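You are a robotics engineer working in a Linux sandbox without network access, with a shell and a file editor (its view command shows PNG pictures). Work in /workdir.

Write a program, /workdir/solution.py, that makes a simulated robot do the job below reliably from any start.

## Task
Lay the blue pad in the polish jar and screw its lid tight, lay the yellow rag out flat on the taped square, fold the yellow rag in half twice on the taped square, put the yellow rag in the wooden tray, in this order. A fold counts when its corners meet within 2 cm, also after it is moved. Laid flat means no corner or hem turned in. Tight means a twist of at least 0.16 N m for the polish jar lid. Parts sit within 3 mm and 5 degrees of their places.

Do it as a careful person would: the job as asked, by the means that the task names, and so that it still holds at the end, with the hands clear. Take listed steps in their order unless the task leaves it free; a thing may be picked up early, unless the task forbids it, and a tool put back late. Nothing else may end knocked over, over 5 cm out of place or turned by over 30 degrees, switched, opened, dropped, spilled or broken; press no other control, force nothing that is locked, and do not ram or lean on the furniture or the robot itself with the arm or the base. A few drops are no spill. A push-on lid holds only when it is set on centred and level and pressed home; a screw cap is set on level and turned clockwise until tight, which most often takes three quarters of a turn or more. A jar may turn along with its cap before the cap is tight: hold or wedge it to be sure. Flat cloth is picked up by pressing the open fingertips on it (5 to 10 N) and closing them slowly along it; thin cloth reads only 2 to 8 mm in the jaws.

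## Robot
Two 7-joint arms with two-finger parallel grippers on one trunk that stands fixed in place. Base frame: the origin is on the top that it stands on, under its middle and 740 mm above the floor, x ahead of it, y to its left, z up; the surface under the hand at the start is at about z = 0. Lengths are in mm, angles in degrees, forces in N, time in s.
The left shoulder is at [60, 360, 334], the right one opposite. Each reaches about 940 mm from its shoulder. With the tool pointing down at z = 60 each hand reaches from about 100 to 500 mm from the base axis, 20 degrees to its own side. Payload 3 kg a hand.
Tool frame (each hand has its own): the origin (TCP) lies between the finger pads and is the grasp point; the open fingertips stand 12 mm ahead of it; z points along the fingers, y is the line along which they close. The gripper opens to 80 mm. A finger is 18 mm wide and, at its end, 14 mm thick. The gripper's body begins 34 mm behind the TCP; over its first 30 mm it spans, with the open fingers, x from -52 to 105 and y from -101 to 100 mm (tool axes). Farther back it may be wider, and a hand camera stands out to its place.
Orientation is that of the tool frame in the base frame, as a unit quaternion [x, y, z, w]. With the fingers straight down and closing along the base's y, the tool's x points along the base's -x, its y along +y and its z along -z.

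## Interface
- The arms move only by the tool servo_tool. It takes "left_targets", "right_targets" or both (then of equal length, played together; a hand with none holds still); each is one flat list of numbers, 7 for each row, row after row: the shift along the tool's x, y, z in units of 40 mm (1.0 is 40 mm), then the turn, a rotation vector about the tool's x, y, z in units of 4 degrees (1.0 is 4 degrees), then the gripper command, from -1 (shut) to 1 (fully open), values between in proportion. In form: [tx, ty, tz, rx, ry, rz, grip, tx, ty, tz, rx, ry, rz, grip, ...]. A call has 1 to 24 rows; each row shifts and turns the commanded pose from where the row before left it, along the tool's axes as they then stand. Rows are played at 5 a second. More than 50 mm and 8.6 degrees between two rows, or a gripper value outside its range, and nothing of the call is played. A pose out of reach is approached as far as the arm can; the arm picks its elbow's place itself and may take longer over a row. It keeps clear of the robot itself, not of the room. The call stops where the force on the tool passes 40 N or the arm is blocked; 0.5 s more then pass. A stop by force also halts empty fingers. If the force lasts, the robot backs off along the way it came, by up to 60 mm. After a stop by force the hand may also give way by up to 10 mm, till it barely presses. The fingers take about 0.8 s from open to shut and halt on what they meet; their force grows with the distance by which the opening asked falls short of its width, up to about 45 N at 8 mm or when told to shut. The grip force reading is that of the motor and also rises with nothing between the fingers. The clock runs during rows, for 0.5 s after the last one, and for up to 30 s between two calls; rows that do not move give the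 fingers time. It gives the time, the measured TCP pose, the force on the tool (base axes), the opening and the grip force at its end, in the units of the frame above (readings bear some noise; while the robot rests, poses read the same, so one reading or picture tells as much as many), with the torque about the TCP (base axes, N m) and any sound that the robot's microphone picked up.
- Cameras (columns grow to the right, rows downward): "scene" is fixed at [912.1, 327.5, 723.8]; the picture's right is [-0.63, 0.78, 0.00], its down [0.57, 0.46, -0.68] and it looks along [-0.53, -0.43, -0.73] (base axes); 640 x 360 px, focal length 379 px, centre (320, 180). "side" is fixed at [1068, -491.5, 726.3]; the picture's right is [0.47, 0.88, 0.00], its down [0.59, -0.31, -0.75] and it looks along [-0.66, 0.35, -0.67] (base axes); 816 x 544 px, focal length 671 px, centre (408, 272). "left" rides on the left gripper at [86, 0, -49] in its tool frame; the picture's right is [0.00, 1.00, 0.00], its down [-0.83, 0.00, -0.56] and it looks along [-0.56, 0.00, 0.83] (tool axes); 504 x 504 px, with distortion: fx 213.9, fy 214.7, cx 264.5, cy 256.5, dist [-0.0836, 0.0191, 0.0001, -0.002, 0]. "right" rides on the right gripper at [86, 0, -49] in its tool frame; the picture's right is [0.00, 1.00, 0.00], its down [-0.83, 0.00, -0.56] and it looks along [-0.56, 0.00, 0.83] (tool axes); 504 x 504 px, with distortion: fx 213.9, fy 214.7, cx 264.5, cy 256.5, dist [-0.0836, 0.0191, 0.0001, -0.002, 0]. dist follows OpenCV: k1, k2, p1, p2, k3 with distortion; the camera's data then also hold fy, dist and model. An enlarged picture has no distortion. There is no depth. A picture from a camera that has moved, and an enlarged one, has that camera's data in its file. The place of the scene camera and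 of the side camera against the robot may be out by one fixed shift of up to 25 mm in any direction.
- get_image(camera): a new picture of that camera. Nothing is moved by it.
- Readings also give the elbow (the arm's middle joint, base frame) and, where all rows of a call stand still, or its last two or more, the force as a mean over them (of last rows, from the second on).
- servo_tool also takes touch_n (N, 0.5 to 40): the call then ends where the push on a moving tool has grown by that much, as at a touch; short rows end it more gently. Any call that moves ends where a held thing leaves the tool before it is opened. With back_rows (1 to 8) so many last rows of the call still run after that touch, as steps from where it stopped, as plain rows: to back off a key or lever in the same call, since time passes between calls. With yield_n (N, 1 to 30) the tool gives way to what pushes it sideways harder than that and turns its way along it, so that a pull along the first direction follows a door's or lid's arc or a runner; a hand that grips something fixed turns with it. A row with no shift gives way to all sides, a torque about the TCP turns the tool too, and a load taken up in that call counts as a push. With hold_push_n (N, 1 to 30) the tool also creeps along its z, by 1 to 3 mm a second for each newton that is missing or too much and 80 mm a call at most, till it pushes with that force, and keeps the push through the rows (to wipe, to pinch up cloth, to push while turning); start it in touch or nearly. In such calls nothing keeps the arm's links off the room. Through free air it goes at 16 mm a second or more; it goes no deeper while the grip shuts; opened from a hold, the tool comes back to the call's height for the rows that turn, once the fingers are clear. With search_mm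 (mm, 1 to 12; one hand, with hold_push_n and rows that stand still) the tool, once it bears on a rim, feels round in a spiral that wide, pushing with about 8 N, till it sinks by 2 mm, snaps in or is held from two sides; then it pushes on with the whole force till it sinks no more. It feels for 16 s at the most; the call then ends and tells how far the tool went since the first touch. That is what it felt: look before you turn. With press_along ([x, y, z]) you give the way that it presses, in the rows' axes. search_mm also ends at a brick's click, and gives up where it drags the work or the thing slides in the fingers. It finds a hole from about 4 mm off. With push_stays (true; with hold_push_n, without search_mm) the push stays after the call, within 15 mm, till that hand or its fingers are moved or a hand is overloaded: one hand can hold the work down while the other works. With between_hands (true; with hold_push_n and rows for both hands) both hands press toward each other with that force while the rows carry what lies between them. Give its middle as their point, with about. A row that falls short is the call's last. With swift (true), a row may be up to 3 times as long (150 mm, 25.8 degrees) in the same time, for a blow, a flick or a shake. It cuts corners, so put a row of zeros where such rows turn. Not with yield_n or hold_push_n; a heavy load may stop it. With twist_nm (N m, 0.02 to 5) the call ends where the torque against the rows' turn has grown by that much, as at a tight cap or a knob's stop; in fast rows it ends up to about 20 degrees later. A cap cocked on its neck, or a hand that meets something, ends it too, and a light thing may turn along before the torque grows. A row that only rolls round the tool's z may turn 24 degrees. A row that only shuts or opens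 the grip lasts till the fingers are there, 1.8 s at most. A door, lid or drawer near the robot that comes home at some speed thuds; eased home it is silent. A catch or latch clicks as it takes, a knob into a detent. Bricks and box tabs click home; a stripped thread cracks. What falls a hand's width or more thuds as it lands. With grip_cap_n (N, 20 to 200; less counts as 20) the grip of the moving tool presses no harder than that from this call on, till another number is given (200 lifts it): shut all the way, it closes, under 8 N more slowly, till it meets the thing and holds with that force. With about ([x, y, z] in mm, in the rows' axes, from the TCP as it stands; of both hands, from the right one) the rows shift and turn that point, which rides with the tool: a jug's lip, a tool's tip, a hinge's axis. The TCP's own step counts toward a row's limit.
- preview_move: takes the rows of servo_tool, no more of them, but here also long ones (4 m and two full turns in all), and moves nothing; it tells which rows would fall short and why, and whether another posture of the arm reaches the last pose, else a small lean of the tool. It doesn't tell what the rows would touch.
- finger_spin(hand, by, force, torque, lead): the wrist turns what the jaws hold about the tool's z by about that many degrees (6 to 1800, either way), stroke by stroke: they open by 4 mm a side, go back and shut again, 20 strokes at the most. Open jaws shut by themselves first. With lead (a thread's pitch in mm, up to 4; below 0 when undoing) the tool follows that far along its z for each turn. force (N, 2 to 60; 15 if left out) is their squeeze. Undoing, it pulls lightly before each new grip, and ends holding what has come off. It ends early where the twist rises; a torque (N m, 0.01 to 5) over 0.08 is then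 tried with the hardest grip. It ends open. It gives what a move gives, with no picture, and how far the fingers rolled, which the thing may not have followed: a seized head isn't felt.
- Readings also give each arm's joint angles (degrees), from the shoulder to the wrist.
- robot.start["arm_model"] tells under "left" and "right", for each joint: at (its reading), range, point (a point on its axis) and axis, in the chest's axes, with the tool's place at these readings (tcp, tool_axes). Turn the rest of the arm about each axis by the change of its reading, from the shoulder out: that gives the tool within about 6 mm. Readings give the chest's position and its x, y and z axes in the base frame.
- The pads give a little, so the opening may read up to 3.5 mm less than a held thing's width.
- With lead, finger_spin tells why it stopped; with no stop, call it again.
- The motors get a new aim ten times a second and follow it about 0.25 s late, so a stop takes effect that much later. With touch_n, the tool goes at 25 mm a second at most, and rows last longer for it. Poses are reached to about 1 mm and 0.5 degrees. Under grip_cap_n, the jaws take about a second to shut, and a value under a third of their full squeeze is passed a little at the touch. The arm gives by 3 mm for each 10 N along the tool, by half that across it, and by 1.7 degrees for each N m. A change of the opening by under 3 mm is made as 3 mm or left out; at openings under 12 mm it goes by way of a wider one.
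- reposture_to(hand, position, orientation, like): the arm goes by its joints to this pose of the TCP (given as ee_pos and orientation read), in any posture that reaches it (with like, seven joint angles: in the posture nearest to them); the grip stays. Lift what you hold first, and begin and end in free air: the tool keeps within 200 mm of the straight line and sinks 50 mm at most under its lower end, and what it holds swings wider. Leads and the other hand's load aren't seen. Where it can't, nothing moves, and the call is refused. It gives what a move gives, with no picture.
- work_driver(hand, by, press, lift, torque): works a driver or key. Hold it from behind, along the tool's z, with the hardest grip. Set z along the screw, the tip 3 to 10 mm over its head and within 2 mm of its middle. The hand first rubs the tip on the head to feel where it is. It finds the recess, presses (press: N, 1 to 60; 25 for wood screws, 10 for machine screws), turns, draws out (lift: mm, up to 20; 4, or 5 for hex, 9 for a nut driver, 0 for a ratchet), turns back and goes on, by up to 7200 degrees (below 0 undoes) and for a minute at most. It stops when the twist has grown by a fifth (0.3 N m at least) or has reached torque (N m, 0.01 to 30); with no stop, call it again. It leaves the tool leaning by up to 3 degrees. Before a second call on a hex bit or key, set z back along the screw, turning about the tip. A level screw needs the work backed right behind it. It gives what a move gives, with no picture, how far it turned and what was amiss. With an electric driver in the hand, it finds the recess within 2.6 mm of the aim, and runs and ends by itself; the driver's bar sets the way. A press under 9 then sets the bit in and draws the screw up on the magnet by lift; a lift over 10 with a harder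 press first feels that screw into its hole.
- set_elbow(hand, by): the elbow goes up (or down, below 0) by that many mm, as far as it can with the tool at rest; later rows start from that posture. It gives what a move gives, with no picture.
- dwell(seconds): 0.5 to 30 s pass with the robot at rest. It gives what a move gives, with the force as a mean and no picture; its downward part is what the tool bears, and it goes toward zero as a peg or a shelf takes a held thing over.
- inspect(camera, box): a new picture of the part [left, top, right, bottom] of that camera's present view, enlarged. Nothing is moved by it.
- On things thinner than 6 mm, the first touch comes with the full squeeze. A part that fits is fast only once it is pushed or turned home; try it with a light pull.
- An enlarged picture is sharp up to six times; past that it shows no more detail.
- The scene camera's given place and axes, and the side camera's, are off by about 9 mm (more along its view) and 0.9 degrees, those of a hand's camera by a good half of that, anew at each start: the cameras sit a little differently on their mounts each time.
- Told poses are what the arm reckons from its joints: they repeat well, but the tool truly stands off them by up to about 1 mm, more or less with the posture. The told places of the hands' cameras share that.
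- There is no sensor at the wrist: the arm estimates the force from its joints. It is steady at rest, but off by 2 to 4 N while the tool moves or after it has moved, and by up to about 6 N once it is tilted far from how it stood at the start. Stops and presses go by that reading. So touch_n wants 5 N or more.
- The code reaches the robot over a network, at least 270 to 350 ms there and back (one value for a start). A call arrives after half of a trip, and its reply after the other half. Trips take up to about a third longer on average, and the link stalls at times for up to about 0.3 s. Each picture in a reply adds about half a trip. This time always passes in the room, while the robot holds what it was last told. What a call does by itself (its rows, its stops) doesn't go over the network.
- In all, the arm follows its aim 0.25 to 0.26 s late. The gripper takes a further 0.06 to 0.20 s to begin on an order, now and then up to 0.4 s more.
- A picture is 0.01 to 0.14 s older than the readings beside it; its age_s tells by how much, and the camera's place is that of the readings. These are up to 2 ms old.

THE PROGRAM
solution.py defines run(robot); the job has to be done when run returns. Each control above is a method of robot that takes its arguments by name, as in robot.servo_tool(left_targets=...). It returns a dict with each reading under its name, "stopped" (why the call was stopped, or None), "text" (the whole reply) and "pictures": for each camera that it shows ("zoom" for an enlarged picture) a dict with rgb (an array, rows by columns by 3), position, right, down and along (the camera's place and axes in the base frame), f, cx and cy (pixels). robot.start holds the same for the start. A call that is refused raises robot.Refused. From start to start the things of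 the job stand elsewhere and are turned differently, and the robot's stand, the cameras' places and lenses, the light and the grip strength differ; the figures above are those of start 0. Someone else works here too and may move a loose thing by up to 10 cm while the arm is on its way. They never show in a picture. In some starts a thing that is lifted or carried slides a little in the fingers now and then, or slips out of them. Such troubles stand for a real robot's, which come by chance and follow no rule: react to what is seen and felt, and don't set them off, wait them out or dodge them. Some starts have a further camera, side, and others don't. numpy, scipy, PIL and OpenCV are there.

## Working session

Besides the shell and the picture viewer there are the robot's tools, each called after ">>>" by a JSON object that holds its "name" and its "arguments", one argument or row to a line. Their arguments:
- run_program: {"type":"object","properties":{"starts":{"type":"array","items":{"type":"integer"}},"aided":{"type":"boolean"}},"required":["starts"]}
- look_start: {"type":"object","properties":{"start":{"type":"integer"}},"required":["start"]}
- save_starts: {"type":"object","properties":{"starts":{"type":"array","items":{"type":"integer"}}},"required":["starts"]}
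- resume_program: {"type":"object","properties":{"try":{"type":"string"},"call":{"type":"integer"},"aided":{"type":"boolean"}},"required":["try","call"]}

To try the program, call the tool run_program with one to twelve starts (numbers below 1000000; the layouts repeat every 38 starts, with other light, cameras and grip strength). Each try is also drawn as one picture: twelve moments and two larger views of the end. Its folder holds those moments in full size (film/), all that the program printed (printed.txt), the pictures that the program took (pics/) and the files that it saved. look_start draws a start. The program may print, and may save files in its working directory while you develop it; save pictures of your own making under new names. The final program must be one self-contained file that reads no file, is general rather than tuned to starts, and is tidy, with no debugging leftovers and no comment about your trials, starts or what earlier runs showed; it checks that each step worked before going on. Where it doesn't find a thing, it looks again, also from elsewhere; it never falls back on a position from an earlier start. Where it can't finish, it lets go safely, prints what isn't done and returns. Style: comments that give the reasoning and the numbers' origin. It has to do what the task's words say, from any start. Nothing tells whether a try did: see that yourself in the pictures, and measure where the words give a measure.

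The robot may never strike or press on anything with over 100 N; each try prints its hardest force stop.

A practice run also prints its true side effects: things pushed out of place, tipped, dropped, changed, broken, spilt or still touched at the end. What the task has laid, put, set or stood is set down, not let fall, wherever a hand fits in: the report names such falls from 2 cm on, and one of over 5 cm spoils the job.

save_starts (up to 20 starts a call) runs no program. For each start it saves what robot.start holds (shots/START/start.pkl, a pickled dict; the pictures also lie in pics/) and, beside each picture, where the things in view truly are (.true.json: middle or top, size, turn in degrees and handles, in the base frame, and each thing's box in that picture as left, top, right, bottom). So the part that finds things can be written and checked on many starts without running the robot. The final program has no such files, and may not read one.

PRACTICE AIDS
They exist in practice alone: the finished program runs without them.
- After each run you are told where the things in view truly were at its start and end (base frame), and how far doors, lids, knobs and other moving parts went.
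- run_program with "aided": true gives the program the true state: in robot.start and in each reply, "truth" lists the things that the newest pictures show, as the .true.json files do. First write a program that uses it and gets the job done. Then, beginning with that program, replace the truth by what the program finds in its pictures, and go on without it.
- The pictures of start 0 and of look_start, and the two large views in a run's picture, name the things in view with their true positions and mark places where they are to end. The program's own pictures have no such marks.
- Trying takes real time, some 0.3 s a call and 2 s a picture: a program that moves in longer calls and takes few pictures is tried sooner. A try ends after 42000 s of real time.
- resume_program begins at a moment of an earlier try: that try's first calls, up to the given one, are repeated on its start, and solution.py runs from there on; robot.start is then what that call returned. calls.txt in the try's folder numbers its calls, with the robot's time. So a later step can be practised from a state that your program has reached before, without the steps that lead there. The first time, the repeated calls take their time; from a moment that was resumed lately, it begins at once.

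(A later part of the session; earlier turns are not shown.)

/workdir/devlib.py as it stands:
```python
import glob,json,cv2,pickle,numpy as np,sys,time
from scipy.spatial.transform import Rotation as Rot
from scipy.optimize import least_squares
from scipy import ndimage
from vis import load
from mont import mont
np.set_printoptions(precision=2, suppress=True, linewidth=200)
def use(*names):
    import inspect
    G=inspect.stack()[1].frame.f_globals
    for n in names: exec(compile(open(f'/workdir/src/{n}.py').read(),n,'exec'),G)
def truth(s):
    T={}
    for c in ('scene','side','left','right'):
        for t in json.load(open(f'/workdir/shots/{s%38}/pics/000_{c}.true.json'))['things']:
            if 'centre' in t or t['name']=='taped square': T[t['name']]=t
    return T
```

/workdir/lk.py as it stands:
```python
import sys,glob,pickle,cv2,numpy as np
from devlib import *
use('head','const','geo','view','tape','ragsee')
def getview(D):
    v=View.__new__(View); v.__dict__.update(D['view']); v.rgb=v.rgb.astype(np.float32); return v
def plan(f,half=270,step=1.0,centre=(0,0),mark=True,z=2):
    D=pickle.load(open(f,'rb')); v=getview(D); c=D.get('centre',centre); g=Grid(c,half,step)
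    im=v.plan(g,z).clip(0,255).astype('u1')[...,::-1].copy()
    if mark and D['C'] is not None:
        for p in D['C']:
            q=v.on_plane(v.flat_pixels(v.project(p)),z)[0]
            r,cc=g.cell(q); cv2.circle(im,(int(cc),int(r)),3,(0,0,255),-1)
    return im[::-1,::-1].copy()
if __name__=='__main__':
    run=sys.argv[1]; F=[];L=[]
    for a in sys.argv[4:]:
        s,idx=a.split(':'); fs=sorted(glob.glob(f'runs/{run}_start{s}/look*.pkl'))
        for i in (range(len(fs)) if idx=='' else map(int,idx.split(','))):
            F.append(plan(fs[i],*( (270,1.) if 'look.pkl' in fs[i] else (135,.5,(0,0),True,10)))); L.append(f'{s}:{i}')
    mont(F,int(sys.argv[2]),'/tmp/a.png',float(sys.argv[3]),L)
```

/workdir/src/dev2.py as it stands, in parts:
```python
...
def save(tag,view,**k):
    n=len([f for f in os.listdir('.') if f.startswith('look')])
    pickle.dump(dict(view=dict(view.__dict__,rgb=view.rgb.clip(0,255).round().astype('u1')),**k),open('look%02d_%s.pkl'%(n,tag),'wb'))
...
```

```bash
cd /workdir; cat src/ragsee.py; sed -n 1,200p src/rag.py
```

```text
def yellowness(colours):
    """The rag reads 0.14; the top, the tape, the wood and the green board read about 0. Bright
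    light washes the yellow out, so the brightness counts only up to 150 a channel."""
    red, green, blue = np.moveaxis(colours, -1, 0)
    return np.minimum(2 * green - red - blue, (red - blue) / 2) / (np.minimum(red + green + blue, 450) + 15)


def woodiness(colours):
    """1 for the tray's brown, 0 for the grey top, the tape and the rag."""
    return np.clip((-blueness(colours) - 0.08) / 0.08, 0, 1) * (yellowness(colours) < 0.06)


Tip = namedtuple("Tip", "place inward angle")


class Outline:
    """The rag's outline in a picture from above, on a grid of 1 mm."""

    def __init__(self, view, grid, z=2.0):
        yellow = cv2.GaussianBlur(yellowness(view.plan(grid, z)), (0, 0), 1.0)
        # The edge lies at about half the rag's value; the core keeps stray specks out.
        core = ndimage.binary_opening(yellow > 0.075, iterations=2)
        mask = (yellow > 0.055) & ndimage.binary_dilation(core, iterations=12)
        contours, _ = cv2.findContours(mask.astype(np.uint8), cv2.RETR_EXTERNAL, cv2.CHAIN_APPROX_NONE)
        contour = max(contours, key=cv2.contourArea, default=np.zeros((1, 1, 2), np.int32))
        self.mask = cv2.drawContours(np.zeros(grid.shape, np.uint8), [contour], 0, 1, -1)
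        self.grid, self.points = grid, grid.place(contour[:, 0, ::-1])
        self.area = float(self.mask.sum())
        self.centre = grid.place(np.argwhere(self.mask).mean(axis=0))
        self.yaw = wrap(4 * cv2.minAreaRect(self.points.astype(np.float32))[2]) / 4
        # Counter-clockwise: far left, near left, near right, far right. Sides 0 to 3 (left, near,
        # right, far) each run from the corner of that number.
        diagonals = heading(self.yaw + np.array([45, 135, 225, 315]))
        self.corners = self.points[(self.points @ diagonals.T).argmax(axis=0)]
        # Where lines fitted to the sides meet, a curled or blurred corner would lie if it were flat.
        lines = [self.line(side) for side in range(4)]
        meets = np.array([np.cross(lines[side - 1], lines[side]) for side in range(4)])
        if np.abs(meets[:, 2]).min() > 0.9:
            self.corners = meets[:, :2] / meets[:, 2:]
        self.sides = np.linalg.norm(np.roll(self.corners, -1, axis=0) - self.corners, axis=1)

    def edge(self, a, b, share=0.8):
        """The outline's points by the middle part of the line from a to b, and how far inside it they lie."""
        along, offsets = unit(b - a), self.points - (a + b) / 2
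        depths = offsets @ across(along)
        near = (np.abs(offsets @ along) < share * length(b - a) / 2) & (np.abs(depths) < 70)
        return (self.points[near], depths[near]) if near.sum() > 1 else (np.array([a, b]), np.zeros(2))

    def line(self, side):
        points, _ = self.edge(self.corners[side], self.corners[(side + 1) % 4])
        way, point = cv2.fitLine(points.astype(np.float32), cv2.DIST_L1, 0, 0.01, 0.01).reshape(2, 2)
        return np.r_[across(way), -across(way) @ point]

    def strays(self):
        """How far the outline strays from its four straight sides."""
        corners = self.corners.astype(np.float32)
        return max(abs(cv2.pointPolygonTest(corners, point, True)) for point in self.points[::2].tolist())

    def misfit(self, size):
        """By how many mm it differs from a rectangle of this size (along x and y)."""
        return max(np.abs(self.sides - np.tile(size, 2)).max(), self.strays())

    def middle(self, side, inset=0.0):
        """The middle of a side, moved in by `inset`, and the way inward."""
        a, b = self.corners[side], self.corners[(side + 1) % 4]
        inward = across(unit(b - a))
        return (a + b) / 2 + (np.median(self.edge(a, b, 0.15)[1]) + inset) * inward, inward

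    def tips(self):
        """Where the outline comes to a point: (place, way inward, angle). The angle is the
        share of a disc around the point that the rag covers."""
        radius = 30
        offsets = np.indices((2 * radius + 1,) * 2) - radius
        disc = (np.hypot(*offsets) <= radius).astype(np.float32)
        rows, columns = np.round(self.grid.cell(self.points)).astype(int).T
        cover, x, y = (cv2.filter2D(self.mask.astype(np.float32), -1, kernel)[rows, columns]
                       for kernel in (disc, *(disc * offsets).astype(np.float32)))
        angles = 360 * cover / disc.sum()
        found = []
        for i in np.argsort(angles):
            if angles[i] < 150 and all(length(self.points[i] - tip.place) > 40 for tip in found):
                found.append(Tip(self.points[i], unit([x[i], y[i]]), float(angles[i])))
        return found


def sharpest_line(view, grid, z):
    """The contrast of the strongest fine line (under 1 mm wide, some 15 mm long) on the rag, leaving
    out 14 mm along its outline, where the layers' edges lie."""
    plan = view.plan(grid, z)
    rag = ndimage.binary_fill_holes(cv2.GaussianBlur(yellowness(plan), (0, 0), 2) > 0.06)
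    inside = ndimage.binary_erosion(rag, np.ones((3, 3)), int(14 / grid.step))
    bright = np.log(plan.sum(-1) + 15)
    offsets = np.moveaxis(np.indices((61, 61)) - 30, 0, -1) * grid.step
    sharpest = 0.0
    for angle in range(0, 180, 10):
        along, beside = np.moveaxis(offsets @ heading([angle, angle + 90]).T, -1, 0)
        narrow, wide = (np.exp(-(along / 6) ** 2 / 2 - (beside / width) ** 2 / 2) for width in (0.3, 0.6))
        lines = cv2.filter2D(bright, -1, (narrow / narrow.sum() - wide / wide.sum()).astype(np.float32))
        sharpest = max(sharpest, float(np.abs(lines * inside).max()))
    return sharpest


def find_tray(view, around):
    """The tray's rim as a Box, or None: the square with wood just inside its edge and none
    just outside. The fit is 1 when that holds all round; blur leaves about 0.8 of it."""
    grid = Grid(around, 360, 2)
    wood = woodiness(view.plan(grid, TRAY_RIM)).astype(np.float32)
    offsets = np.moveaxis(np.indices((141, 141)) - 70, 0, -1) * grid.step
    best = (0.55, None)
    for yaw in np.arange(-45, 45, 1.5):
        out = np.abs(offsets @ heading([yaw, yaw + 90]).T).max(axis=-1) - TRAY_SIDE / 2
        inside, outside = (out > -10) & (out < 0), (out > 0) & (out < 10)
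        fit = cv2.filter2D(wood, -1, (inside / inside.sum() - outside / outside.sum()).astype(np.float32))
        if fit.max() > best[0]:
            best = (fit.max(), Box(grid.place(np.unravel_index(fit.argmax(), fit.shape)), TRAY_SIDE / 2, yaw))
    return best[1]


class Rag:
    """Flattening, folding and putting away, in the frame of the taped square."""

    HELD = 0.8  # empty jaws read 0, a thin tuft a little over 1 mm
    PINCH_Z = TIPS + 0.8  # the tips then press a single layer with the 5 to 10 N that it takes
    OPEN = 95e3  # mm2: three quarters of the flat rag
    SIDE = {"left": 1, "right": -1}
    # Out of the other hand's way and out of the picture of the square.
    PARKED = {"left": (np.array([-60.0, 430, 300]), down(-60), 80),
              "right": (np.array([-40.0, -450, 300]), down(60), 80)}

    def __init__(self, rig, eyes, jar, board):
        self.rig, self.eyes, self.jar, self.board = rig, eyes, jar, board
        self.tray = None
        self.size = np.array(RAG_SIDES)  # along x and y, when it last lay flat
        self.folds = 0  # folds begun since then
        self.areas = []  # its areas before each spreading since it was last folded or shaken out
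        self.sense = -0.5  # which way it turned the rag: 1 when it took the left side, -1 the right one
        self.handled = []  # where the jaws last let go of the rag, or failed to get it

    def do(self):
        """Looks at the rag and does what it needs next. So each step is checked by the look that
        follows it, and a rag that was badly folded, moved or dropped is spread anew."""
        for hand in HANDS:
            self.rig.unwind(hand)
        self.locate_tray()
        steps = []
        for _ in range(60):
            outline = self.look()
            if self.rig.now["time"] > VAR["tmax"]: return  #dev
            step = self.next_step(outline)
            if steps[-3:] == [step] * 3:  # this step can't cope with the way the rag lies
                step = self.open_up
            steps.append(step)
            print("  STEP", step.__name__, "stalls", self.stalls(), "ext %d" % np.abs(outline.corners).max())  #dev
            if step(outline):
                return
        raise Unfinished("the rag would not lie as it should")

    def next_step(self, outline):
        """The halves of a fold may differ by a good third of the 20 mm that are allowed, since the
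        second fold adds to it; four layers take 3 mm more round their crease."""
        size = np.array(min(RAG_SIDES, RAG_SIDES[::-1], key=outline.misfit))
        if self.is_laid_out(outline, size):
            self.size = size
            return self.fold_first
        if self.folds and outline.misfit(self.size / [1, 2]) < 7.5:
            return self.fold_second
        if self.folds == 2 and outline.misfit(self.size / 2 + 3) < 10 and self.is_plain(outline.centre, 8):
            return self.put_away
        return self.open_up

    def is_laid_out(self, outline, size):
        """A flat rag matches its size but for the waves in its hem, and lies within the tape's outer
        edge (204 mm). Its long side should run along x: that way round, the skew of the first fold
        offsets the slip of the second. The limits give a little where spreading gains no more."""
        stalls = self.stalls()
        leeway = min(stalls, 5)
        return (outline.misfit(size) < 7 + leeway and np.abs(outline.corners).max() < 204 + 2 * leeway
                and (stalls > 6 or size[0] > size[1]) and (stalls > 8 or self.corners_lie_flat(outline, leeway / 2)))

    def stalls(self, limit=np.inf):
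        """How many of the last spreadings gained nothing, counted while the area was under a limit."""
        last = list(itertools.takewhile(lambda area: area < limit, self.areas[::-1]))
        return sum(new < old + 5e3 for new, old in zip(last, last[1:]))

    def corners_lie_flat(self, outline, leeway):
        """From above, a corner that stands up leans outward and seems to be in its place; a fold
        would tuck it in. Seen from beside the square it moves in by half its height, and ends
        farther from where the sides meet than the 11 mm that a curved hem accounts for."""
        self.rig.travel(**{hand: (np.array([0.0, 320 * side, 300]), down(-90 * side), 80)
                           for hand, side in self.SIDE.items()})
        excess = []
        for hand, corners in zip(HANDS, outline.corners.reshape(2, 2, 2)):
            view = self.eyes.view(hand)
            points = Outline(view, outline.grid).points
            for corner in corners:
                outward = unit(np.sign(corner - outline.centre))
                excess += [(outline.points @ outward).max() - (points @ outward).max() - 6.5,
                           np.linalg.norm(points - corner, axis=1).min() - 11]
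            side_seen(self, view, outline, hand, excess)  #dev
        return max(excess) < leeway

    def is_plain(self, xy, z):
        """Whether the top layer lies flat. A flap that is turned back leaves the outline as it is,
        but its edges read about 0.09, and shadows under 0.015."""
        view = self.eyes.close_view("right", at(xy, z), 125)
        sharpest = sharpest_line(view, Grid(xy, 125, 0.5), z)
        C, t = TC(self, False); save("close", view, C=order(self, C), t=t, centre=xy); print("  line %.3f" % sharpest)  #dev
        return sharpest < 0.03

    def look(self):
        """The outline from above the square, or else from above the tray. The hand leans, so that
        its camera looks straight down and the fingers stay out of the picture."""
        for y in (0, -300):
            self.rig.travel(right=(np.array([0.0, y + 100, 340]), down(90, 30), 80), left=self.PARKED["left"])
            self.rig.keep_posture(y)
            view = self.eyes.view("right")
            outline = Outline(view, Grid((0, y), 330), 2 + 2 * self.folds)
            seen(self, outline, view)  #dev
            if outline.area > 10e3 and outline.points[:, 1].min() > y - 320:
                return outline
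        raise Unfinished("the rag can't be found")

    def locate_tray(self):
        """Looks for the tray to the right of the square, and returns the picture that shows it."""
        for place in ((30, -300), (-40, -380), (60, -150)):
            self.rig.travel(right=(at(place, 340), down(90, 30), 80))
            view = self.eyes.view("right")
            self.tray = find_tray(view, (30, -350))
            if self.tray:
                return view
        raise Unfinished("the tray can't be found")

    def holds(self, *hands):
        return all(self.rig.width(hand) > self.HELD for hand in hands)

    def hover(self, grips, z):
        """Brings the hands over their grips, one after the other so that the arms don't cross."""
        for hand in ("right", "left"):
            if hand in grips:
                xy, yaw, opening = grips[hand]
                if not self.rig.travel(**{hand: (at(xy, z), down(yaw), opening)}):
                    return False
        return True

    def pinch(self, grips, z, creep=(0, 0)):
        """Sets the open fingers down and closes them slowly. `grips` maps hands to (place,
        yaw, opening). The hands move by `creep` while they close."""
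        rig = self.rig
        widest = max(opening for _, _, opening in grips.values())

        def leg(height, limit=80, **options):
            return dict({hand: (at(xy + np.multiply(creep, 1 - min(limit / opening, 1)), z + height), down(yaw),
                                min(limit, opening)) for hand, (xy, yaw, opening) in grips.items()}, **options)

        rig.follow([leg(48)])
        for attempt in range(3):
            # A row that also moves lasts 0.2 s, so a slight bob sets the closing speed: 40 mm a second.
            closing = [leg(0.15 * (-1) ** i, limit) for i, limit in enumerate([*np.arange(widest - 8, 11, -8), 0])]
            if rig.follow([leg(13, step=20, rest=3 * (attempt > 0)), leg(6, step=4), leg(0, step=1, rest=1), *closing]):
                break
            z += 0.8  # stopped by force: the cloth lies thicker here
        rig.follow([dict({hand: (rig.aim[hand][0] + 8 * UP, None, 0) for hand in grips}, step=2.5)])
        print("   pinch z%.1f" % z, *["w%.1f" % rig.width(h) for h in grips])  #dev

    def pick(self, grips, z=PINCH_Z, deeper=0, least=HELD):
        """Pinches; a hand that reads less than `least` tries again, pressing harder and `deeper` mm farther in."""
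        if not self.hover(grips, 110):
            return False
        for attempt in range(3):
            self.pinch(grips, z - 0.7 * attempt)
            grips = {hand: (xy + deeper * heading(yaw), yaw, opening)
                     for hand, (xy, yaw, opening) in grips.items() if self.rig.width(hand) <= least}
            if not grips:
                return True
        return False

    def let_go(self, *hands):
        """Opens the jaws low over the top, and lifts the hands away."""
        rig = self.rig
        low = {hand: at(rig.aim[hand][0], min(rig.aim[hand][0][2], 60)) for hand in hands}
        self.handled = [place[:2] for place in low.values()]
        rig.follow([dict({hand: (low[hand],) for hand in hands}, step=25),
                    dict({hand: (None, None, 60) for hand in hands}, rest=2),
                    {hand: (low[hand] + 90 * UP,) for hand in hands}])

    def can_pinch(self, hand, xy, yaw, opening):
        """Within reach, on the bench (it ends 230 mm ahead), with the gripper's body clear of the
        jar, and the fingers, which flare out by 30 mm, clear of the board and of the tray's rim."""
        fingers = xy + np.outer([-1, 0, 1], heading(yaw + 90)) * (opening / 2 + 30)
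        in_tray = self.tray.inset(fingers)
        return (self.rig.reaches(hand, xy) and abs(yaw - YAW_MIDDLE[hand]) < 160 and xy[0] < 218
                and length(xy - self.jar[:2]) > 140 and self.board.inset(fingers).max() < 0
                and (in_tray.min() > 20 or in_tray.max() < -12))

    def can_spread(self, grips):
        """The grippers, 200 mm wide, work side by side, or the left one before or behind the right one,
        though not under the right elbow, which stands out ahead of its shoulder."""
        apart = grips["left"][0] - grips["right"][0]
        return (length(apart) > 190 and apart[1] > (-50 if abs(apart[0]) > 250 else 140)
                and length(grips["left"][0] - self.rig.shoulder("right")[:2] - [140, -60]) > 150
                and all(self.can_pinch(hand, *grip) and self.tray.inset(grip[0]) < 0 for hand, grip in grips.items()))

    def was_handled(self, tip):
        return any(length(tip.place - place) < 70 for place in self.handled)

    def doubt(self, tip):
        """Against a tip's being a clean corner: a blunt angle, or having just been in the jaws."""
        return max(tip.angle - 100, 0) + 14 * self.was_handled(tip)

    def best_grips(self, outline):
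        """Grips for both hands on the two tips that most likely are neighbouring corners: sharp
        ones, a side's length apart, with a straight edge between them. Costs count in degrees of
        bluntness."""
        best, is_open = (np.inf, None), outline.area > self.OPEN
        for left, right in itertools.permutations(outline.tips(), 2):
            grips = {hand: (tip.place + 12 * tip.inward, wrap(bearing(tip.inward), YAW_MIDDLE[hand]), 58)
                     for hand, tip in zip(HANDS, (left, right))}
            apart, bent = left.place - right.place, np.abs(outline.edge(left.place, right.place)[1]).max()
```

```bash
cd /workdir; sed -n 200,440p src/rag.py; cat src/main.py src/dev.py src/dev2.py src/dev3.py src/dev4.py src/m38.py src/m37.py
```

```text
            apart, bent = left.place - right.place, np.abs(outline.edge(left.place, right.place)[1]).max()
            over = (outline.centre - left.place) @ across(apart) > 0
            cost = (self.doubt(left) + self.doubt(right) + 1.5 * min(bent, 20)
                    + 0.3 * max(min(RAG_SIDES) - length(apart), 0))
            if length(apart) > max(RAG_SIDES) + 15:  # opposite corners: these double the rag
                cost += np.inf if is_open else 80
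            cost += 80 * (self.was_handled(left) and self.was_handled(right))  # the same again gains nothing
            # Turning an open rag over rolls the held hem up. Turning it on the same way round
            # lets each hem hang in its turn, which uncurls it.
            cost += 60 * over - 5 * self.sense * unit(apart)[0] if is_open else 8 * over
            if cost < best[0] and self.can_spread(grips):
                best = (cost, grips)
        print("  cost %.0f" % min(best[0], 999))  #dev
        return best[1]

    def open_up(self, outline):
        """One step toward a flat rag, which covers 124000 mm2. Grips on its tips would hold the
        layers of a fold together, and so they do wherever spreading keeps gaining nothing."""
        self.areas.append(outline.area)
        folded = self.folds > 0 and outline.area < 75e3
        stuck = folded or self.stalls(self.OPEN) > 2 or self.stalls(112e3) > 4 or self.stalls() > 12
        grips = None if stuck else self.best_grips(outline)
        self.folds = 0
        if grips:
            self.spread(grips)
        elif not stuck and outline.area > self.OPEN and length(outline.centre) > 15:
            self.draw_to_middle(outline)
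        else:
            self.areas = []
            self.shake_out(outline, folded)

    def spread(self, grips):
        """Lifts the rag by two corners, draws it taut, hangs it over the bench's far edge so that
        its hem can't turn under, and draws it in from there."""
        rig = self.rig
        print("  grips", *[lst([*g[0], g[1]]) for g in grips.values()])  #dev
        if not self.pick(grips, deeper=9):
            self.let_go(*HANDS)
            self.handled = [xy for xy, _, _ in grips.values()]
            return
        middle, apart = (grips["left"][0] + grips["right"][0]) / 2, grips["left"][0] - grips["right"][0]
        self.sense = unit(apart)[0]
        half = min(length(apart) / 2 - 12, 188)  # slack, or the lift pulls a corner out of the jaws
        yaws = {"left": -45, "right": 45}  # along the diagonals of the corners

        def leg(x, z, lean=0, pitch=0, slack=0, **options):
            return dict({hand: (np.array([x, side * (half - slack), z]),
                                turn((0, 1, 0), -lean) @ down(yaws[hand], pitch))
                         for hand, side in self.SIDE.items()}, **options)

        # The hands swing round each other at an even distance until they stand side by side.
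        midway = {hand: (at((middle + [120, 0]) / 2 + side * half * heading(wrap(bearing(apart), 90) / 2 + 45), 220),
                         down((grips[hand][1] + yaws[hand]) / 2)) for hand, side in self.SIDE.items()}
        lifted = rig.follow([dict({hand: (rig.aim[hand][0] + 50 * UP,) for hand in HANDS}, step=25),
                             dict(midway, step=35), leg(120, 370, step=35, rest=1)])
        if lifted and self.holds(*HANDS):
            half = 198
            rig.follow([leg(120, 370, step=3.3)], touch_n=7)
        note = "%d F%d w%.1f %.1f" % (length(rig.pos("left") - rig.pos("right")), (rig.force("right") - rig.force("left"))[1] / 2, rig.width("left"), rig.width("right"))  #dev
        if not (lifted and self.holds(*HANDS)):
            print("  taut", note, "LOST")  #dev
            return self.trail("right" if self.holds("right") else "left")
        # Taut, the grips on a short side are up to 340 mm apart and those on a long one up to 390;
        # from grips that are farther apart the rag hangs doubled.
        taut = length(rig.pos("left") - rig.pos("right"))
        hanging = RAG_SIDES[0] if taut < 340 else RAG_SIDES[1] if taut < 390 else 280
        half = min(taut / 2 - 3, 188)
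        # The hands lean outward to reach past the edge. They end tipped back, high enough for the
        # corners to unroll from the jaws, and with slack, as a taut hem would snap back and flip them.
        end, low = 23 - hanging / 2, hanging - 76
        rig.follow([leg(120, 370), leg(270, 370, 25, step=30, rest=2), leg(270, low, 25, step=25, rest=1),
                    leg(160, low - 10, step=25), leg(end + 22, 78, 0, 28, 6, step=30), leg(end, 58, 0, 28, 6, step=10)])
        print("  taut", note, "> %.1f %.1f" % (rig.width("left"), rig.width("right")))  #dev
        self.let_go(*HANDS)

    def pick_one(self, outline, tips):
        """Pinches the top layer with one hand, near the first of these tips that it can get at, or
        else in the middle. Returns the hand, or None."""
        places = [(tip.place + inset * tip.inward, tip.inward) for inset in (36, 70) for tip in tips]
        for (xy, inward), hand in itertools.product(places + [(outline.centre, (1, 0))], HANDS[::-1]):
            yaw = wrap(2 * bearing(inward), 2 * YAW_MIDDLE[hand]) / 2  # the jaws work either way round
            if self.can_pinch(hand, xy, yaw, 44):
                print("  shake", hand, lst(xy))  #dev
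                if hand == "left":
                    self.rig.travel(right=self.PARKED["right"])
                if self.pick({hand: (xy, yaw, 44)}, TIPS + 1 + (TRAY_FLOOR + 2) * (self.tray.inset(xy) > 0)):
                    return hand
                return self.let_go(hand)

    def draw_to_middle(self, outline):
        """Draws an open rag by its leading tip to where its corners can be got at."""
        shift = [15, 0] - outline.centre
        print("  DRAW", lst(shift))  #dev
        hand = self.pick_one(outline, sorted(outline.tips(), key=lambda tip: -tip.place @ shift))
        if hand:
            self.rig.move(**{hand: (at(self.rig.aim[hand][0][:2] + shift, 25),)}, step=15)
            self.let_go(hand)

    def shake_out(self, outline, folded):
        """Lifts the rag by one hand, so that it falls open. The loose corners of a fold lie to the
        near right; its other tips are creases."""
        tips = sorted(outline.tips(), key=lambda tip: tip.place.sum() if folded else self.doubt(tip))
        hand = self.pick_one(outline, tips)
        if hand:
            self.trail(hand)

    def trail(self, hand):
        """Draws the rag, which hangs from one hand, in over the bench's far edge. Its lowest
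        point, which is a corner, then lies free at the far end."""
        rig, side = self.rig, self.SIDE[hand]
        other = HANDS[hand == "left"]
        rig.move(**{other: (None, None, 80)})
        rig.travel(**{other: self.PARKED[other]})
        axes = down(-45 * side)
        rig.follow([{hand: (at(rig.aim[hand][0], max(rig.aim[hand][0][2], 250)),), "step": 30},
                    {hand: (np.array([120.0, 100 * side, 400]), axes), "step": 30},
                    {hand: (np.array([275.0, 130 * side, 370]), turn((0, 1, 0), -25) @ axes), "step": 30, "rest": 3},
                    {hand: (np.array([120.0, 30 + 80 * side, 290]), axes), "step": 30},
                    {hand: (np.array([-250.0, 90, 50]), down(-15, 20)), "step": 30}])
        print("  trail w%.1f" % rig.width(hand))  #dev
        self.let_go(hand)
        self.handled = []

    def fold_first(self, outline):
        """Lifts the rag by the middles of its near and far sides. Its halves then hang together,
        corner on corner, and are laid down as one. A full tuft reads about 2.9 mm; one much
        thinner has hold of only one half."""
        rig = self.rig
        self.folds, self.areas = 1, []
        grips = {hand: (xy - [0, 2], bearing(inward), 52)
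                 for hand, (xy, inward) in zip(HANDS, (outline.middle(1, 14), outline.middle(3, 14)))}
        if not self.pick(grips, least=2.25):
            return self.let_go(*HANDS)
        print("  w1", grips["left"][2])  #dev
        half, hang = length(grips["left"][0] - grips["right"][0]) / 2, self.size[1] / 2 + 2

        def leg(y, z, **options):
            return dict(left=(np.array([-half, y, z]), down(0)), right=(np.array([half, y, z]), down(180)), **options)

        rig.follow([dict({hand: (at(xy, hang + 32),) for hand, (xy, _, _) in grips.items()}, step=25),
                    leg(0, hang + 32, step=25), leg(-92, hang + 20, step=30, rest=3)])
        # A swing to the right makes both hems land pointing that way, so that neither turns under;
        # the hands then sink to the left, and the hems stay near y = -108.
        end = hang - 108
        rig.follow([leg(-180, hang + 12, step=48), leg(-145, hang - 21, step=49), leg(-100, hang - 40, step=49),
                    leg(end - 25, 30, step=25), leg(end, 22, step=12)])
        rig.follow([dict({hand: (None, None, 36) for hand in HANDS}, rest=1), leg(end, 70, step=18), leg(end, 130)])

    def fold_second(self, outline):
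        """The same across the first fold, by the middles of its crease and of its hems. A pinch on
        the hems would get only the upper layer. So the left hand pinches the crease and pulls, which
        raises a ridge of both layers right across, and the right hand closes on that ridge."""
        rig = self.rig
        self.folds = 2
        crease, _ = outline.middle(0, 9)
        hem, way = outline.middle(2, 21)
        yaw = bearing(way)
        if not (rig.travel(right=(at(hem - way * 60, 130), down(yaw), 44),
                           left=(at(crease + way * 60, 130), down(yaw + 180), 56))
                and rig.move(right=(at(hem, 85),), left=(at(crease, 110),))
                and self.pick({"left": (crease, yaw + 180, 56)})):
            return self.let_go(*HANDS)

        def pull(by, z, opening=None, **options):
            return dict(left=(at(crease + way * by, 44),), right=(at(hem + way * (by + 2), z), None, opening),
                        **options)

        # The right fingers straddle the ridge and ride along with the cloth while it grows.
        rig.follow([pull(0, 85, step=8), pull(8, 85, step=8, rest=3), pull(8, 25, step=15),
                    pull(34, 25, step=6, rest=3)])
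        if self.holds("left"):
            rig.follow([pull(36, 25, 32), pull(38, 25, 20), pull(40, 25, 0), dict(rest=3)])
        print("  G w%.1f %.1f" % (rig.width("left"), rig.width("right")))  #dev
        if not self.holds(*HANDS) or rig.width("right") > 9:  # the ridge reads 4 to 6 mm, a bunch 12
            return self.let_go(*HANDS)
        crease, hem = crease + way * 40, hem + way * 40
        half, hang = length(crease - hem) / 2, self.size[0] / 2 - 21  # the tufts take up 21 mm of each half

        def leg(x, z, roll=0, **options):
            # The right hand's grip lies 12 mm farther down the ridge than the left one's.
            lean, deeper = turn((0, 1, 0), roll), np.array([12, 0, 0] if roll else [0, 0, 12])
            return dict(left=(np.array([x, 30 + half, z]), lean @ down(-90)),
                        right=(np.array([x, 30 - half, z]) - deeper, lean @ down(90)), **options)

        rig.follow([dict(left=(at(crease, 55),), right=(at(hem, 43),), step=10, rest=1),
                    dict(left=(at(crease, hang + 35),), right=(at(hem, hang + 23),), step=25),
                    leg(-47, hang + 50, step=25, rest=3)])
        # The hands lean at the end, since four layers let go upright would stay standing.
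        rig.follow([leg(-135, hang + 28, step=48), leg(-100, hang - 5, step=49), leg(-55, hang - 26, step=49),
                    leg(hang - 103, 40.5, 30, step=25), leg(hang - 75, 32.5, 30, step=12)])
        rig.follow([dict({hand: (None, None, 30) for hand in HANDS}, rest=1), leg(hang - 40, 62.5, 30, step=15),
                    leg(hang - 40, 130, 30)])

    def put_away(self, outline):
        """Takes the folded rag by the middle of its last crease and draws it into the tray, crease
        first, so that the loose corners trail. True if it lies there inside the rim, still folded."""
        rig = self.rig
        self.locate_tray()
        tray, yaw = self.tray.middle, self.tray.yaw
        way = heading(yaw - 90)
        # One finger stands still on the rag, 30 mm in; the other comes from outside and scoops up
        # all four layers, which read over 4 mm in the jaws.
        edge, inward = outline.middle(3)
        grip = (edge + inward * 7, bearing(inward) - 90, 46)
        if not self.hover({"right": grip}, 90):
            return False
        self.pinch({"right": grip}, TIPS + 2.3, inward * 21)
        start = rig.aim["right"][0][:2]
        rig.move(right=(at(start, 30),), step=6)
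        print("  scoop w%.1f" % rig.width("right"))  #dev
        if rig.width("right") < 3.3:
            return self.let_go("right")

        def leg(by, z, opening=None, **options):
            return dict(right=(at(tray + way * by, z), down(yaw), opening), **options)

        # A curve over the bench lines the rag up with the tray; the hand turns as the rag trails it.
        curve = np.array([start, start + heading(-60) * 100, tray - way * 280, tray - way * 150])
        tail, legs = start + inward * 130, []
        for s in np.linspace(0, 1, 17)[1:]:
            xy = np.array([(1 - s) ** 3, 3 * s * (1 - s) ** 2, 3 * s * s * (1 - s), s ** 3]) @ curve
            tail = xy - unit(xy - tail) * 130
            legs.append(dict(right=(at(xy, 30 + 50 * max(0, 2 * s - 1)), down(bearing(xy - tail) + 90))))
        rig.follow(legs)
        # The hand stays high while the corners slip off the rim, or the upper ones would flip over.
        # It ends with the crease 10 mm short of the far wall.
        rig.follow([leg(-72, 102, step=18), leg(self.size[0] / 2 - 164, 107, step=24), leg(77, 44, step=24),
                    leg(89, 32, step=8)])
        rig.follow([leg(86, 32, 22, rest=1), leg(95, 72, step=12)])
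        view = self.locate_tray()
        outline = Outline(view, Grid(self.tray.middle, 260), TRAY_FLOOR + 6)
        seen(self, outline, view, way)  #dev
        print("  TRAY inset %d misfit %.1f" % (self.tray.inset(outline.points).min(), outline.misfit(self.size[::-1] / 2 + 3)))  #dev
        # A layer that has slid makes opposite sides unequal, by about as much as it parts the corners.
        # The misfit allows for the rounding where the two creases cross.
        return (self.tray.inset(outline.points).min() > -2 and outline.misfit(self.size[::-1] / 2 + 3) < 14
                and np.abs(outline.sides[:2] - outline.sides[2:]).max() < 12
                and self.is_plain(outline.centre, TRAY_FLOOR + 6))


def run(robot):
    rig = Rig(robot)
    undone = ["the pad in the jar and its lid tight", "the rag laid flat, folded twice and put in the tray"]
    try:
        eyes = Eyes(rig)
        rig.travel(right=Rag.PARKED["right"])
        polish = Polish(rig, eyes)
        polish.do()
        print("JAR DONE t%d" % rig.now["time"])  #dev
        undone.pop(0)
        Rag(rig, eyes, polish.places[JAR][0], polish.board).do()
        print("RAG DONE t%d" % rig.now["time"])  #dev
    except Exception as why:  # whatever went wrong, the hands must still let go and clear the work
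        print(__import__("traceback").format_exc())  #dev
        print("Not done: %s. Reason: %s" % ("; ".join(undone), why))
    rig.clear()
import builtins, os
def start_no(): return int(os.getcwd().split('start')[-1].split('_')[0])
_log=open('log.txt','a')
def print(*a):
    builtins.print(*a,file=_log,flush=True)
def rag(r):
    t=[t for t in r.get('truth',[]) if t['name']=='yellow rag']
    return t[0] if t else None
def ragp(r):
    t=rag(r)
    return f"RAG {[[int(x) for x in c] for c in t['own_corners']]} open {t['lies_open']} top {t['top_z']}" if t else 'RAG none'

_play=Rig.play
def _logged(self,paths,**o):
    ok=_play(self,paths,**o)
    why=self.now['stopped'] or 'reach '+' '.join(l for l in self.now['text'].split('\n') if 'out of reach' in l)
    if not ok and 'as much as was asked' not in why: print('    cut',int(self.now['time']),why[:150],*[lst(self.now[h+'_joint angles']) for h in paths])
    return ok
Rig.play=_logged
import pickle
np.set_printoptions(precision=0, suppress=True, linewidth=200)
VAR={}
def lst(a): return str(np.round(a).astype(int).tolist()).replace(' ','')
def TC(job,fresh=True,cam='right'):
    r=job.rig.robot.get_image(camera=cam) if fresh else job.eyes.reply
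    t=rag(r)
    if not t and fresh: t=rag(job.rig.robot.get_image(camera='scene'))
    return (np.array([job.rig.frame.point(c) for c in t['own_corners']]),t) if t else (None,None)
def order(job,C):
    # corners in the order far right, far left, near left, near right of the last flat state
    if C is None: return C
    d=[length(C[i]-C[i-1]) for i in range(4)]
    if min(d)>280: job.order=[int((C[:,:2]@v).argmax()) for v in ((1,-1),(1,1),(-1,1),(-1,-1))]
    return C[getattr(job,'order',[0,1,2,3])]
def offs(C,u):
    v=across(u); D=(C[:,:2]-C[1,:2])@np.array([u,v]).T
    return 'u'+lst(D[:,0])+' v'+lst(D[:,1])+' max %d'%max(length(a-b) for a in C for b in C)
def describe(C,t,u=np.array([1.,0])):
    d=lambda i,j:length(C[i]-C[j]); big=max(d(i,j) for i in range(4) for j in range(4))
    if big<110: return 'Q '+offs(C,u)+' z'+lst(C[:,2])+' top %d'%t['top_z']
    if max(d(0,1),d(2,3))<80: return 'H far'+lst((C[0]-C[1])[:2])+' near'+lst((C[3]-C[2])[:2])+' top %d'%t['top_z']
    if t['lies_open']>.85: return 'F '+lst([d(1,2),d(2,3),d(3,0),d(0,1)])+' z'+lst(C[:,2])+' mid'+lst(C.mean(0)[:2])+' top %d %.2f'%(t['top_z'],t['lies_open'])
    return 'C '+lst(C[:,:2])+' top %d %.2f'%(t['top_z'],t['lies_open'])
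def save(tag,view,**k):
    n=len([f for f in os.listdir('.') if f.startswith('look')])
    pickle.dump(dict(view=dict(view.__dict__,rgb=view.rgb.clip(0,255).round().astype('u1')),**k),open('look%02d_%s.pkl'%(n,tag),'wb'))
def seen(job,o,view,u=np.array([1.,0])):
    C,t=TC(job,False); C=order(job,C); job.look_y=-1 if o.centre[1]<-220 else 0
    if view: save('look',view,C=C,t=t)
    print('SEEN t%d'%job.rig.now['time'],lst(o.sides),'s%d'%o.strays(),'A%.1f'%(o.area/1e3),'|',describe(C,t,u) if t else '')
def gather(job,tag,v):
    K,t=TC(job); u=-across(v)
    if not t: return tag
    K=K[getattr(job,'order',[0,1,2,3])]
    return '%s f%d n%d sk%d'%(tag,(K[1]-K[0])[:2]@u,(K[3]-K[2])[:2]@u,(K[2]+K[3]-K[0]-K[1])[:2]@v/2)
def closeup(job,o,tag):
    job.rig.travel(right=(at(o.centre+[0,55],230),down(90,30),80))
    v=job.eyes.close_view('right',at(o.centre,8),125); C,t=TC(job,False); save(tag,v,C=order(job,C),t=t,centre=o.centre)
def forced(job):
    f=job.tries<=VAR.get('again',0)
    return f
def quick(job,yaw):
    C,t=TC(job); C=order(job,C)
    return describe(C,t,heading(yaw)) if t else ''
def ruin(job):
    # after the tray, or when told, the good fold is undone to practise the recovery
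    return job.look_y<0
def run(robot):
    try: main(robot)
    except Exception:
        import traceback; print(traceback.format_exc())
import pickle
NAMES={'jar':'polish jar','pad':'blue polish pad','lid':'polish jar lid'}
def true_things(job,r):
    return {k:(job.rig.frame.point(t['centre']),t['yaw'],t['tilt']) for k,n in NAMES.items() for t in r.get('truth',[]) if t['name']==n and 'centre' in t}
def f1(a): return str(np.round(np.asarray(a,float),1).tolist()).replace(' ','')
def keep(job,tag,views,thing=None,top=None):
    T=true_things(job,job.eyes.reply); n=len([f for f in os.listdir('.') if f.startswith('keep')])
    D=[dict(v.__dict__,rgb=v.rgb.clip(0,255).round().astype('u1')) for v in views]
    pickle.dump(dict(views=D,T=T,top=top,pose=thing.pose if thing else None),open('keep%02d_%s.pkl'%(n,tag),'wb'))
    if thing:
        c=thing.top-thing.axis*thing.kind.height/2; t=T.get(tag)
        print('SAW t%d'%job.rig.now['time'],tag,f1(thing.top),'t%.0f fit %.2f'%(thing.tilt,thing.fit),*(('err',f1(c-t[0]),'t%d'%t[2]) if t else ()))
def state(job,tag,look=True):
    g=job.rig; r=g.now; s=''
    if look:
        T=true_things(job,g.robot.get_image(camera='left'))
        if 'jar' in T:
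            j=T['jar']; s='jar%s y%d t%d'%(lst(j[0]),j[1],j[2])+''.join(' %s%s y%d t%d'%(k,lst(T[k][0]-j[0]),wrap(T[k][1]-j[1]),T[k][2]) for k in ('pad','lid') if k in T and length(T[k][0]-j[0])<60)
    print('  %s t%d'%(tag,r['time']),f1(g.pos('left')),'F'+lst(g.force('left')),'M%.2f w%.1f g%d'%(r['left_moment'][2],g.width('left'),r['left_finger_force']),s)
VAR.update(tmax=800)
def state(job,tag,look=False,_s=state): _s(job,tag,look)
def seen(job,o,view,u=np.array([1.,0])):
    C,t=TC(job,False); C=order(job,C)
    save('look',view,C=C,t=t,centre=o.grid.place(np.array(o.grid.shape)/2))
    print('SEEN t%d'%job.rig.now['time'],lst(o.sides),'s%d'%o.strays(),'A%.1f'%(o.area/1e3),'|',describe(C,t,u) if t else '')
def keep(job,tag,views,thing=None,top=None):
    if thing:
        t=true_things(job,job.eyes.reply).get(tag); c=thing.top-thing.axis*thing.kind.height/2
        print('SAW t%d'%job.rig.now['time'],tag,f1(thing.top),'t%.0f fit %.2f'%(thing.tilt,thing.fit),*(('err',f1(c-t[0]),'t%d'%t[2]) if t else ()))
def side_seen(job,view,o,hand,gaps):
    C,t=TC(job,False); save('side'+hand,view,C=C,t=t,centre=(0,0),corners=o.corners)
    if hand=='right': print('  gaps',lst(gaps),'z',lst([C[np.linalg.norm(C[:,:2]-c,axis=1).argmin(),2] for c in o.corners]) if t else '')
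_run=run
def mock_run(robot):
    g=Rig(robot); e=Eyes(g)
    r=Rag(g,e,at((0,300),63),Box((60,300),(115,40),0)); r.tray=Box((30,-350),120,5); globals()['find_tray']=lambda *a:Box((30,-350),120,5)
    o=r.look(); r.open_up(o); r.shake_out(o,True); r.draw_to_middle(o); r.fold_first(o); r.fold_second(o); w=g.width; g.width=lambda h:5; r.put_away(o); r.is_plain(o.centre,4); VAR['tmax']=500
    r.do(); g.clear(); print('END')
def run(robot):
    if 'mock' in os.getcwd(): return mock_run(robot)
    setup(); print('VAR',*['%s=%s'%x for x in VAR.items()])
    _run(robot)
def setup(): pass
VAR.update(tmax=1300)
def keep(job,tag,views,thing=None,top=None):
    T=true_things(job,job.eyes.reply); n=len([f for f in os.listdir('.') if f.startswith('keep')])
    D=[dict(v.__dict__,rgb=v.rgb.clip(0,255).round().astype('u1')) for v in views]
    pickle.dump(dict(views=D,T=T,top=top,pose=thing.pose if thing else None),open('keep%02d_%s.pkl'%(n,tag),'wb'))
    if thing:
        c=thing.top-thing.axis*thing.kind.height/2; t=T.get(tag)
        print('SAW t%d'%job.rig.now['time'],tag,f1(thing.top),'t%.0f fit %.2f'%(thing.tilt,thing.fit),*(('err',f1(c-t[0]),'t%d'%t[2]) if t else ()))
def run(robot):
    if 'mock' in os.getcwd(): return print('END')
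    rig=Rig(robot); eyes=Eyes(rig); rig.travel(right=Rag.PARKED["right"]); p=Polish(rig,eyes)
    for lo in p.LOOKOUTS[:2]:
        p.overlook(*lo); print('BOARD',lst(p.board.middle),lst(p.board.half),int(p.board.yaw),[(t['centre'],t['yaw']) for t in eyes.reply['truth'] if t['name']=='polish board'],lst(rig.frame.origin))
        for k in (PAD,LID):
            if p.places[k]: p.examine(k,p.places[k][0])
```

```bash
cd /workdir; ls runs/055_start323/pics | tail -8; python -c "
from PIL import Image
ims=[Image.open('runs/055_start323/pics/%s_right.png'%n) for n in ('128','130','132')]+[Image.open('runs/055_start323/pics/000_side.png').resize((756,504))]
W=sum(i.width for i in ims); o=Image.new('RGB',(W,504)); x=0
for i in ims: o.paste(i,(x,0)); x+=i.width
o.save('/tmp/a.png')"; cat t_final.py; cat t_cal.py | head -40
```

```text
149_zoom.json
149_zoom.png
156_right.json
156_right.png
158_right.json
158_right.png
161_right.json
161_right.png
import glob,sys,json
from lk import *
run=sys.argv[1]; F=[];L=[]
for d in sorted(glob.glob(f'runs/{run}_start*')):
    s=int(d.split('start')[1]); n=s%38; fr=Frame((430 if n in(11,12,33) else 480,-190 if n in (9,32,37) else -140),0)
    seq=[]; fs=sorted(glob.glob(d+'/pics/*_right.png'))
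    wh=np.median([table_colour(View(load(f))) for f in fs[:4]],axis=0).astype('f4')
    for f in fs[4:]:
        v=View(load(f),None,fr); v.rgb/=wh
        if v.axes[2,2]>-.95: continue
        tray=v.pos[1]<-200; g=Grid((0,-350) if tray else (0,0),260); o=Outline(v,g,10 if tray else 2)
        seq.append((tray,o,v,g,f))
    sq=[x for x in seq if not x[0]]
    pick=sq[-3:]+[seq[-1]]
    print(s,' '.join('%d'%(x[1].area/1e3) for x in sq),'|',*['%s s%d e%d'%(np.round(x[1].sides).astype(int).tolist(),x[1].strays(),np.abs(x[1].corners).max()) for x in pick[:3]],'| jar pics',''.join(f.split('_')[-1][0] for f in sorted(glob.glob(d+'/pics/*.png'))[10:] if f<fs[4]))
    for x in pick:
        F.append(x[2].plan(x[3],2).clip(0,255).astype('u1')[::-1,::-1,::-1].copy()); L.append(str(s))
mont(F,8,'/tmp/a.png',.42,L)
from devlib import *
use('geo','view','tape')
def cal(run,s,n=4):
    V={h:[View(load(f)) for f in sorted(glob.glob(f'runs/{run}_start{s}/pics/*_{h}.png'))[:n]] for h in HANDS}
    W={}
    for h in HANDS:
        W[h]=np.mean([table_colour(v) for v in V[h]],0)
        for v in V[h]: v.rgb/=W[h].astype(np.float32)
    sq=find_square(V['left']+V['right'])
    m,sq,e=calibrate(V,sq)
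    return m,sq,e,W
if __name__=='__main__':
  out={}
  for s in (2,6,9,10,14,17,0,1,13,16,26,32):
    t=time.time(); m,sq,e,W=cal('008',s); out[s]=(m,W)
    print(s,m['left'],m['right'],sq.centre,sq.angles-[0,90,180,270],sq.offsets[:2]+sq.offsets[2:],len(e),round(e.std(),2),round(time.time()-t,1))
  pickle.dump(out,open('/tmp/cal8.pkl','wb'))Traceback (most recent call last):
  File "<string>", line 3, in <module>
    ims=[Image.open('runs/055_start323/pics/%s_right.png'%n) for n in ('128','130','132')]+[Image.open('runs/055_start323/pics/000_side.png').resize((756,504))]
         ~~~~~~~~~~^^^^^^^^^^^^^^^^^^^^^^^^^^^^^^^^^^^^^^^^^
    fp = builtins.open(filename, "rb")
FileNotFoundError: [Errno 2] No such file or directory: 'runs/055_start323/pics/128_right.png'
```

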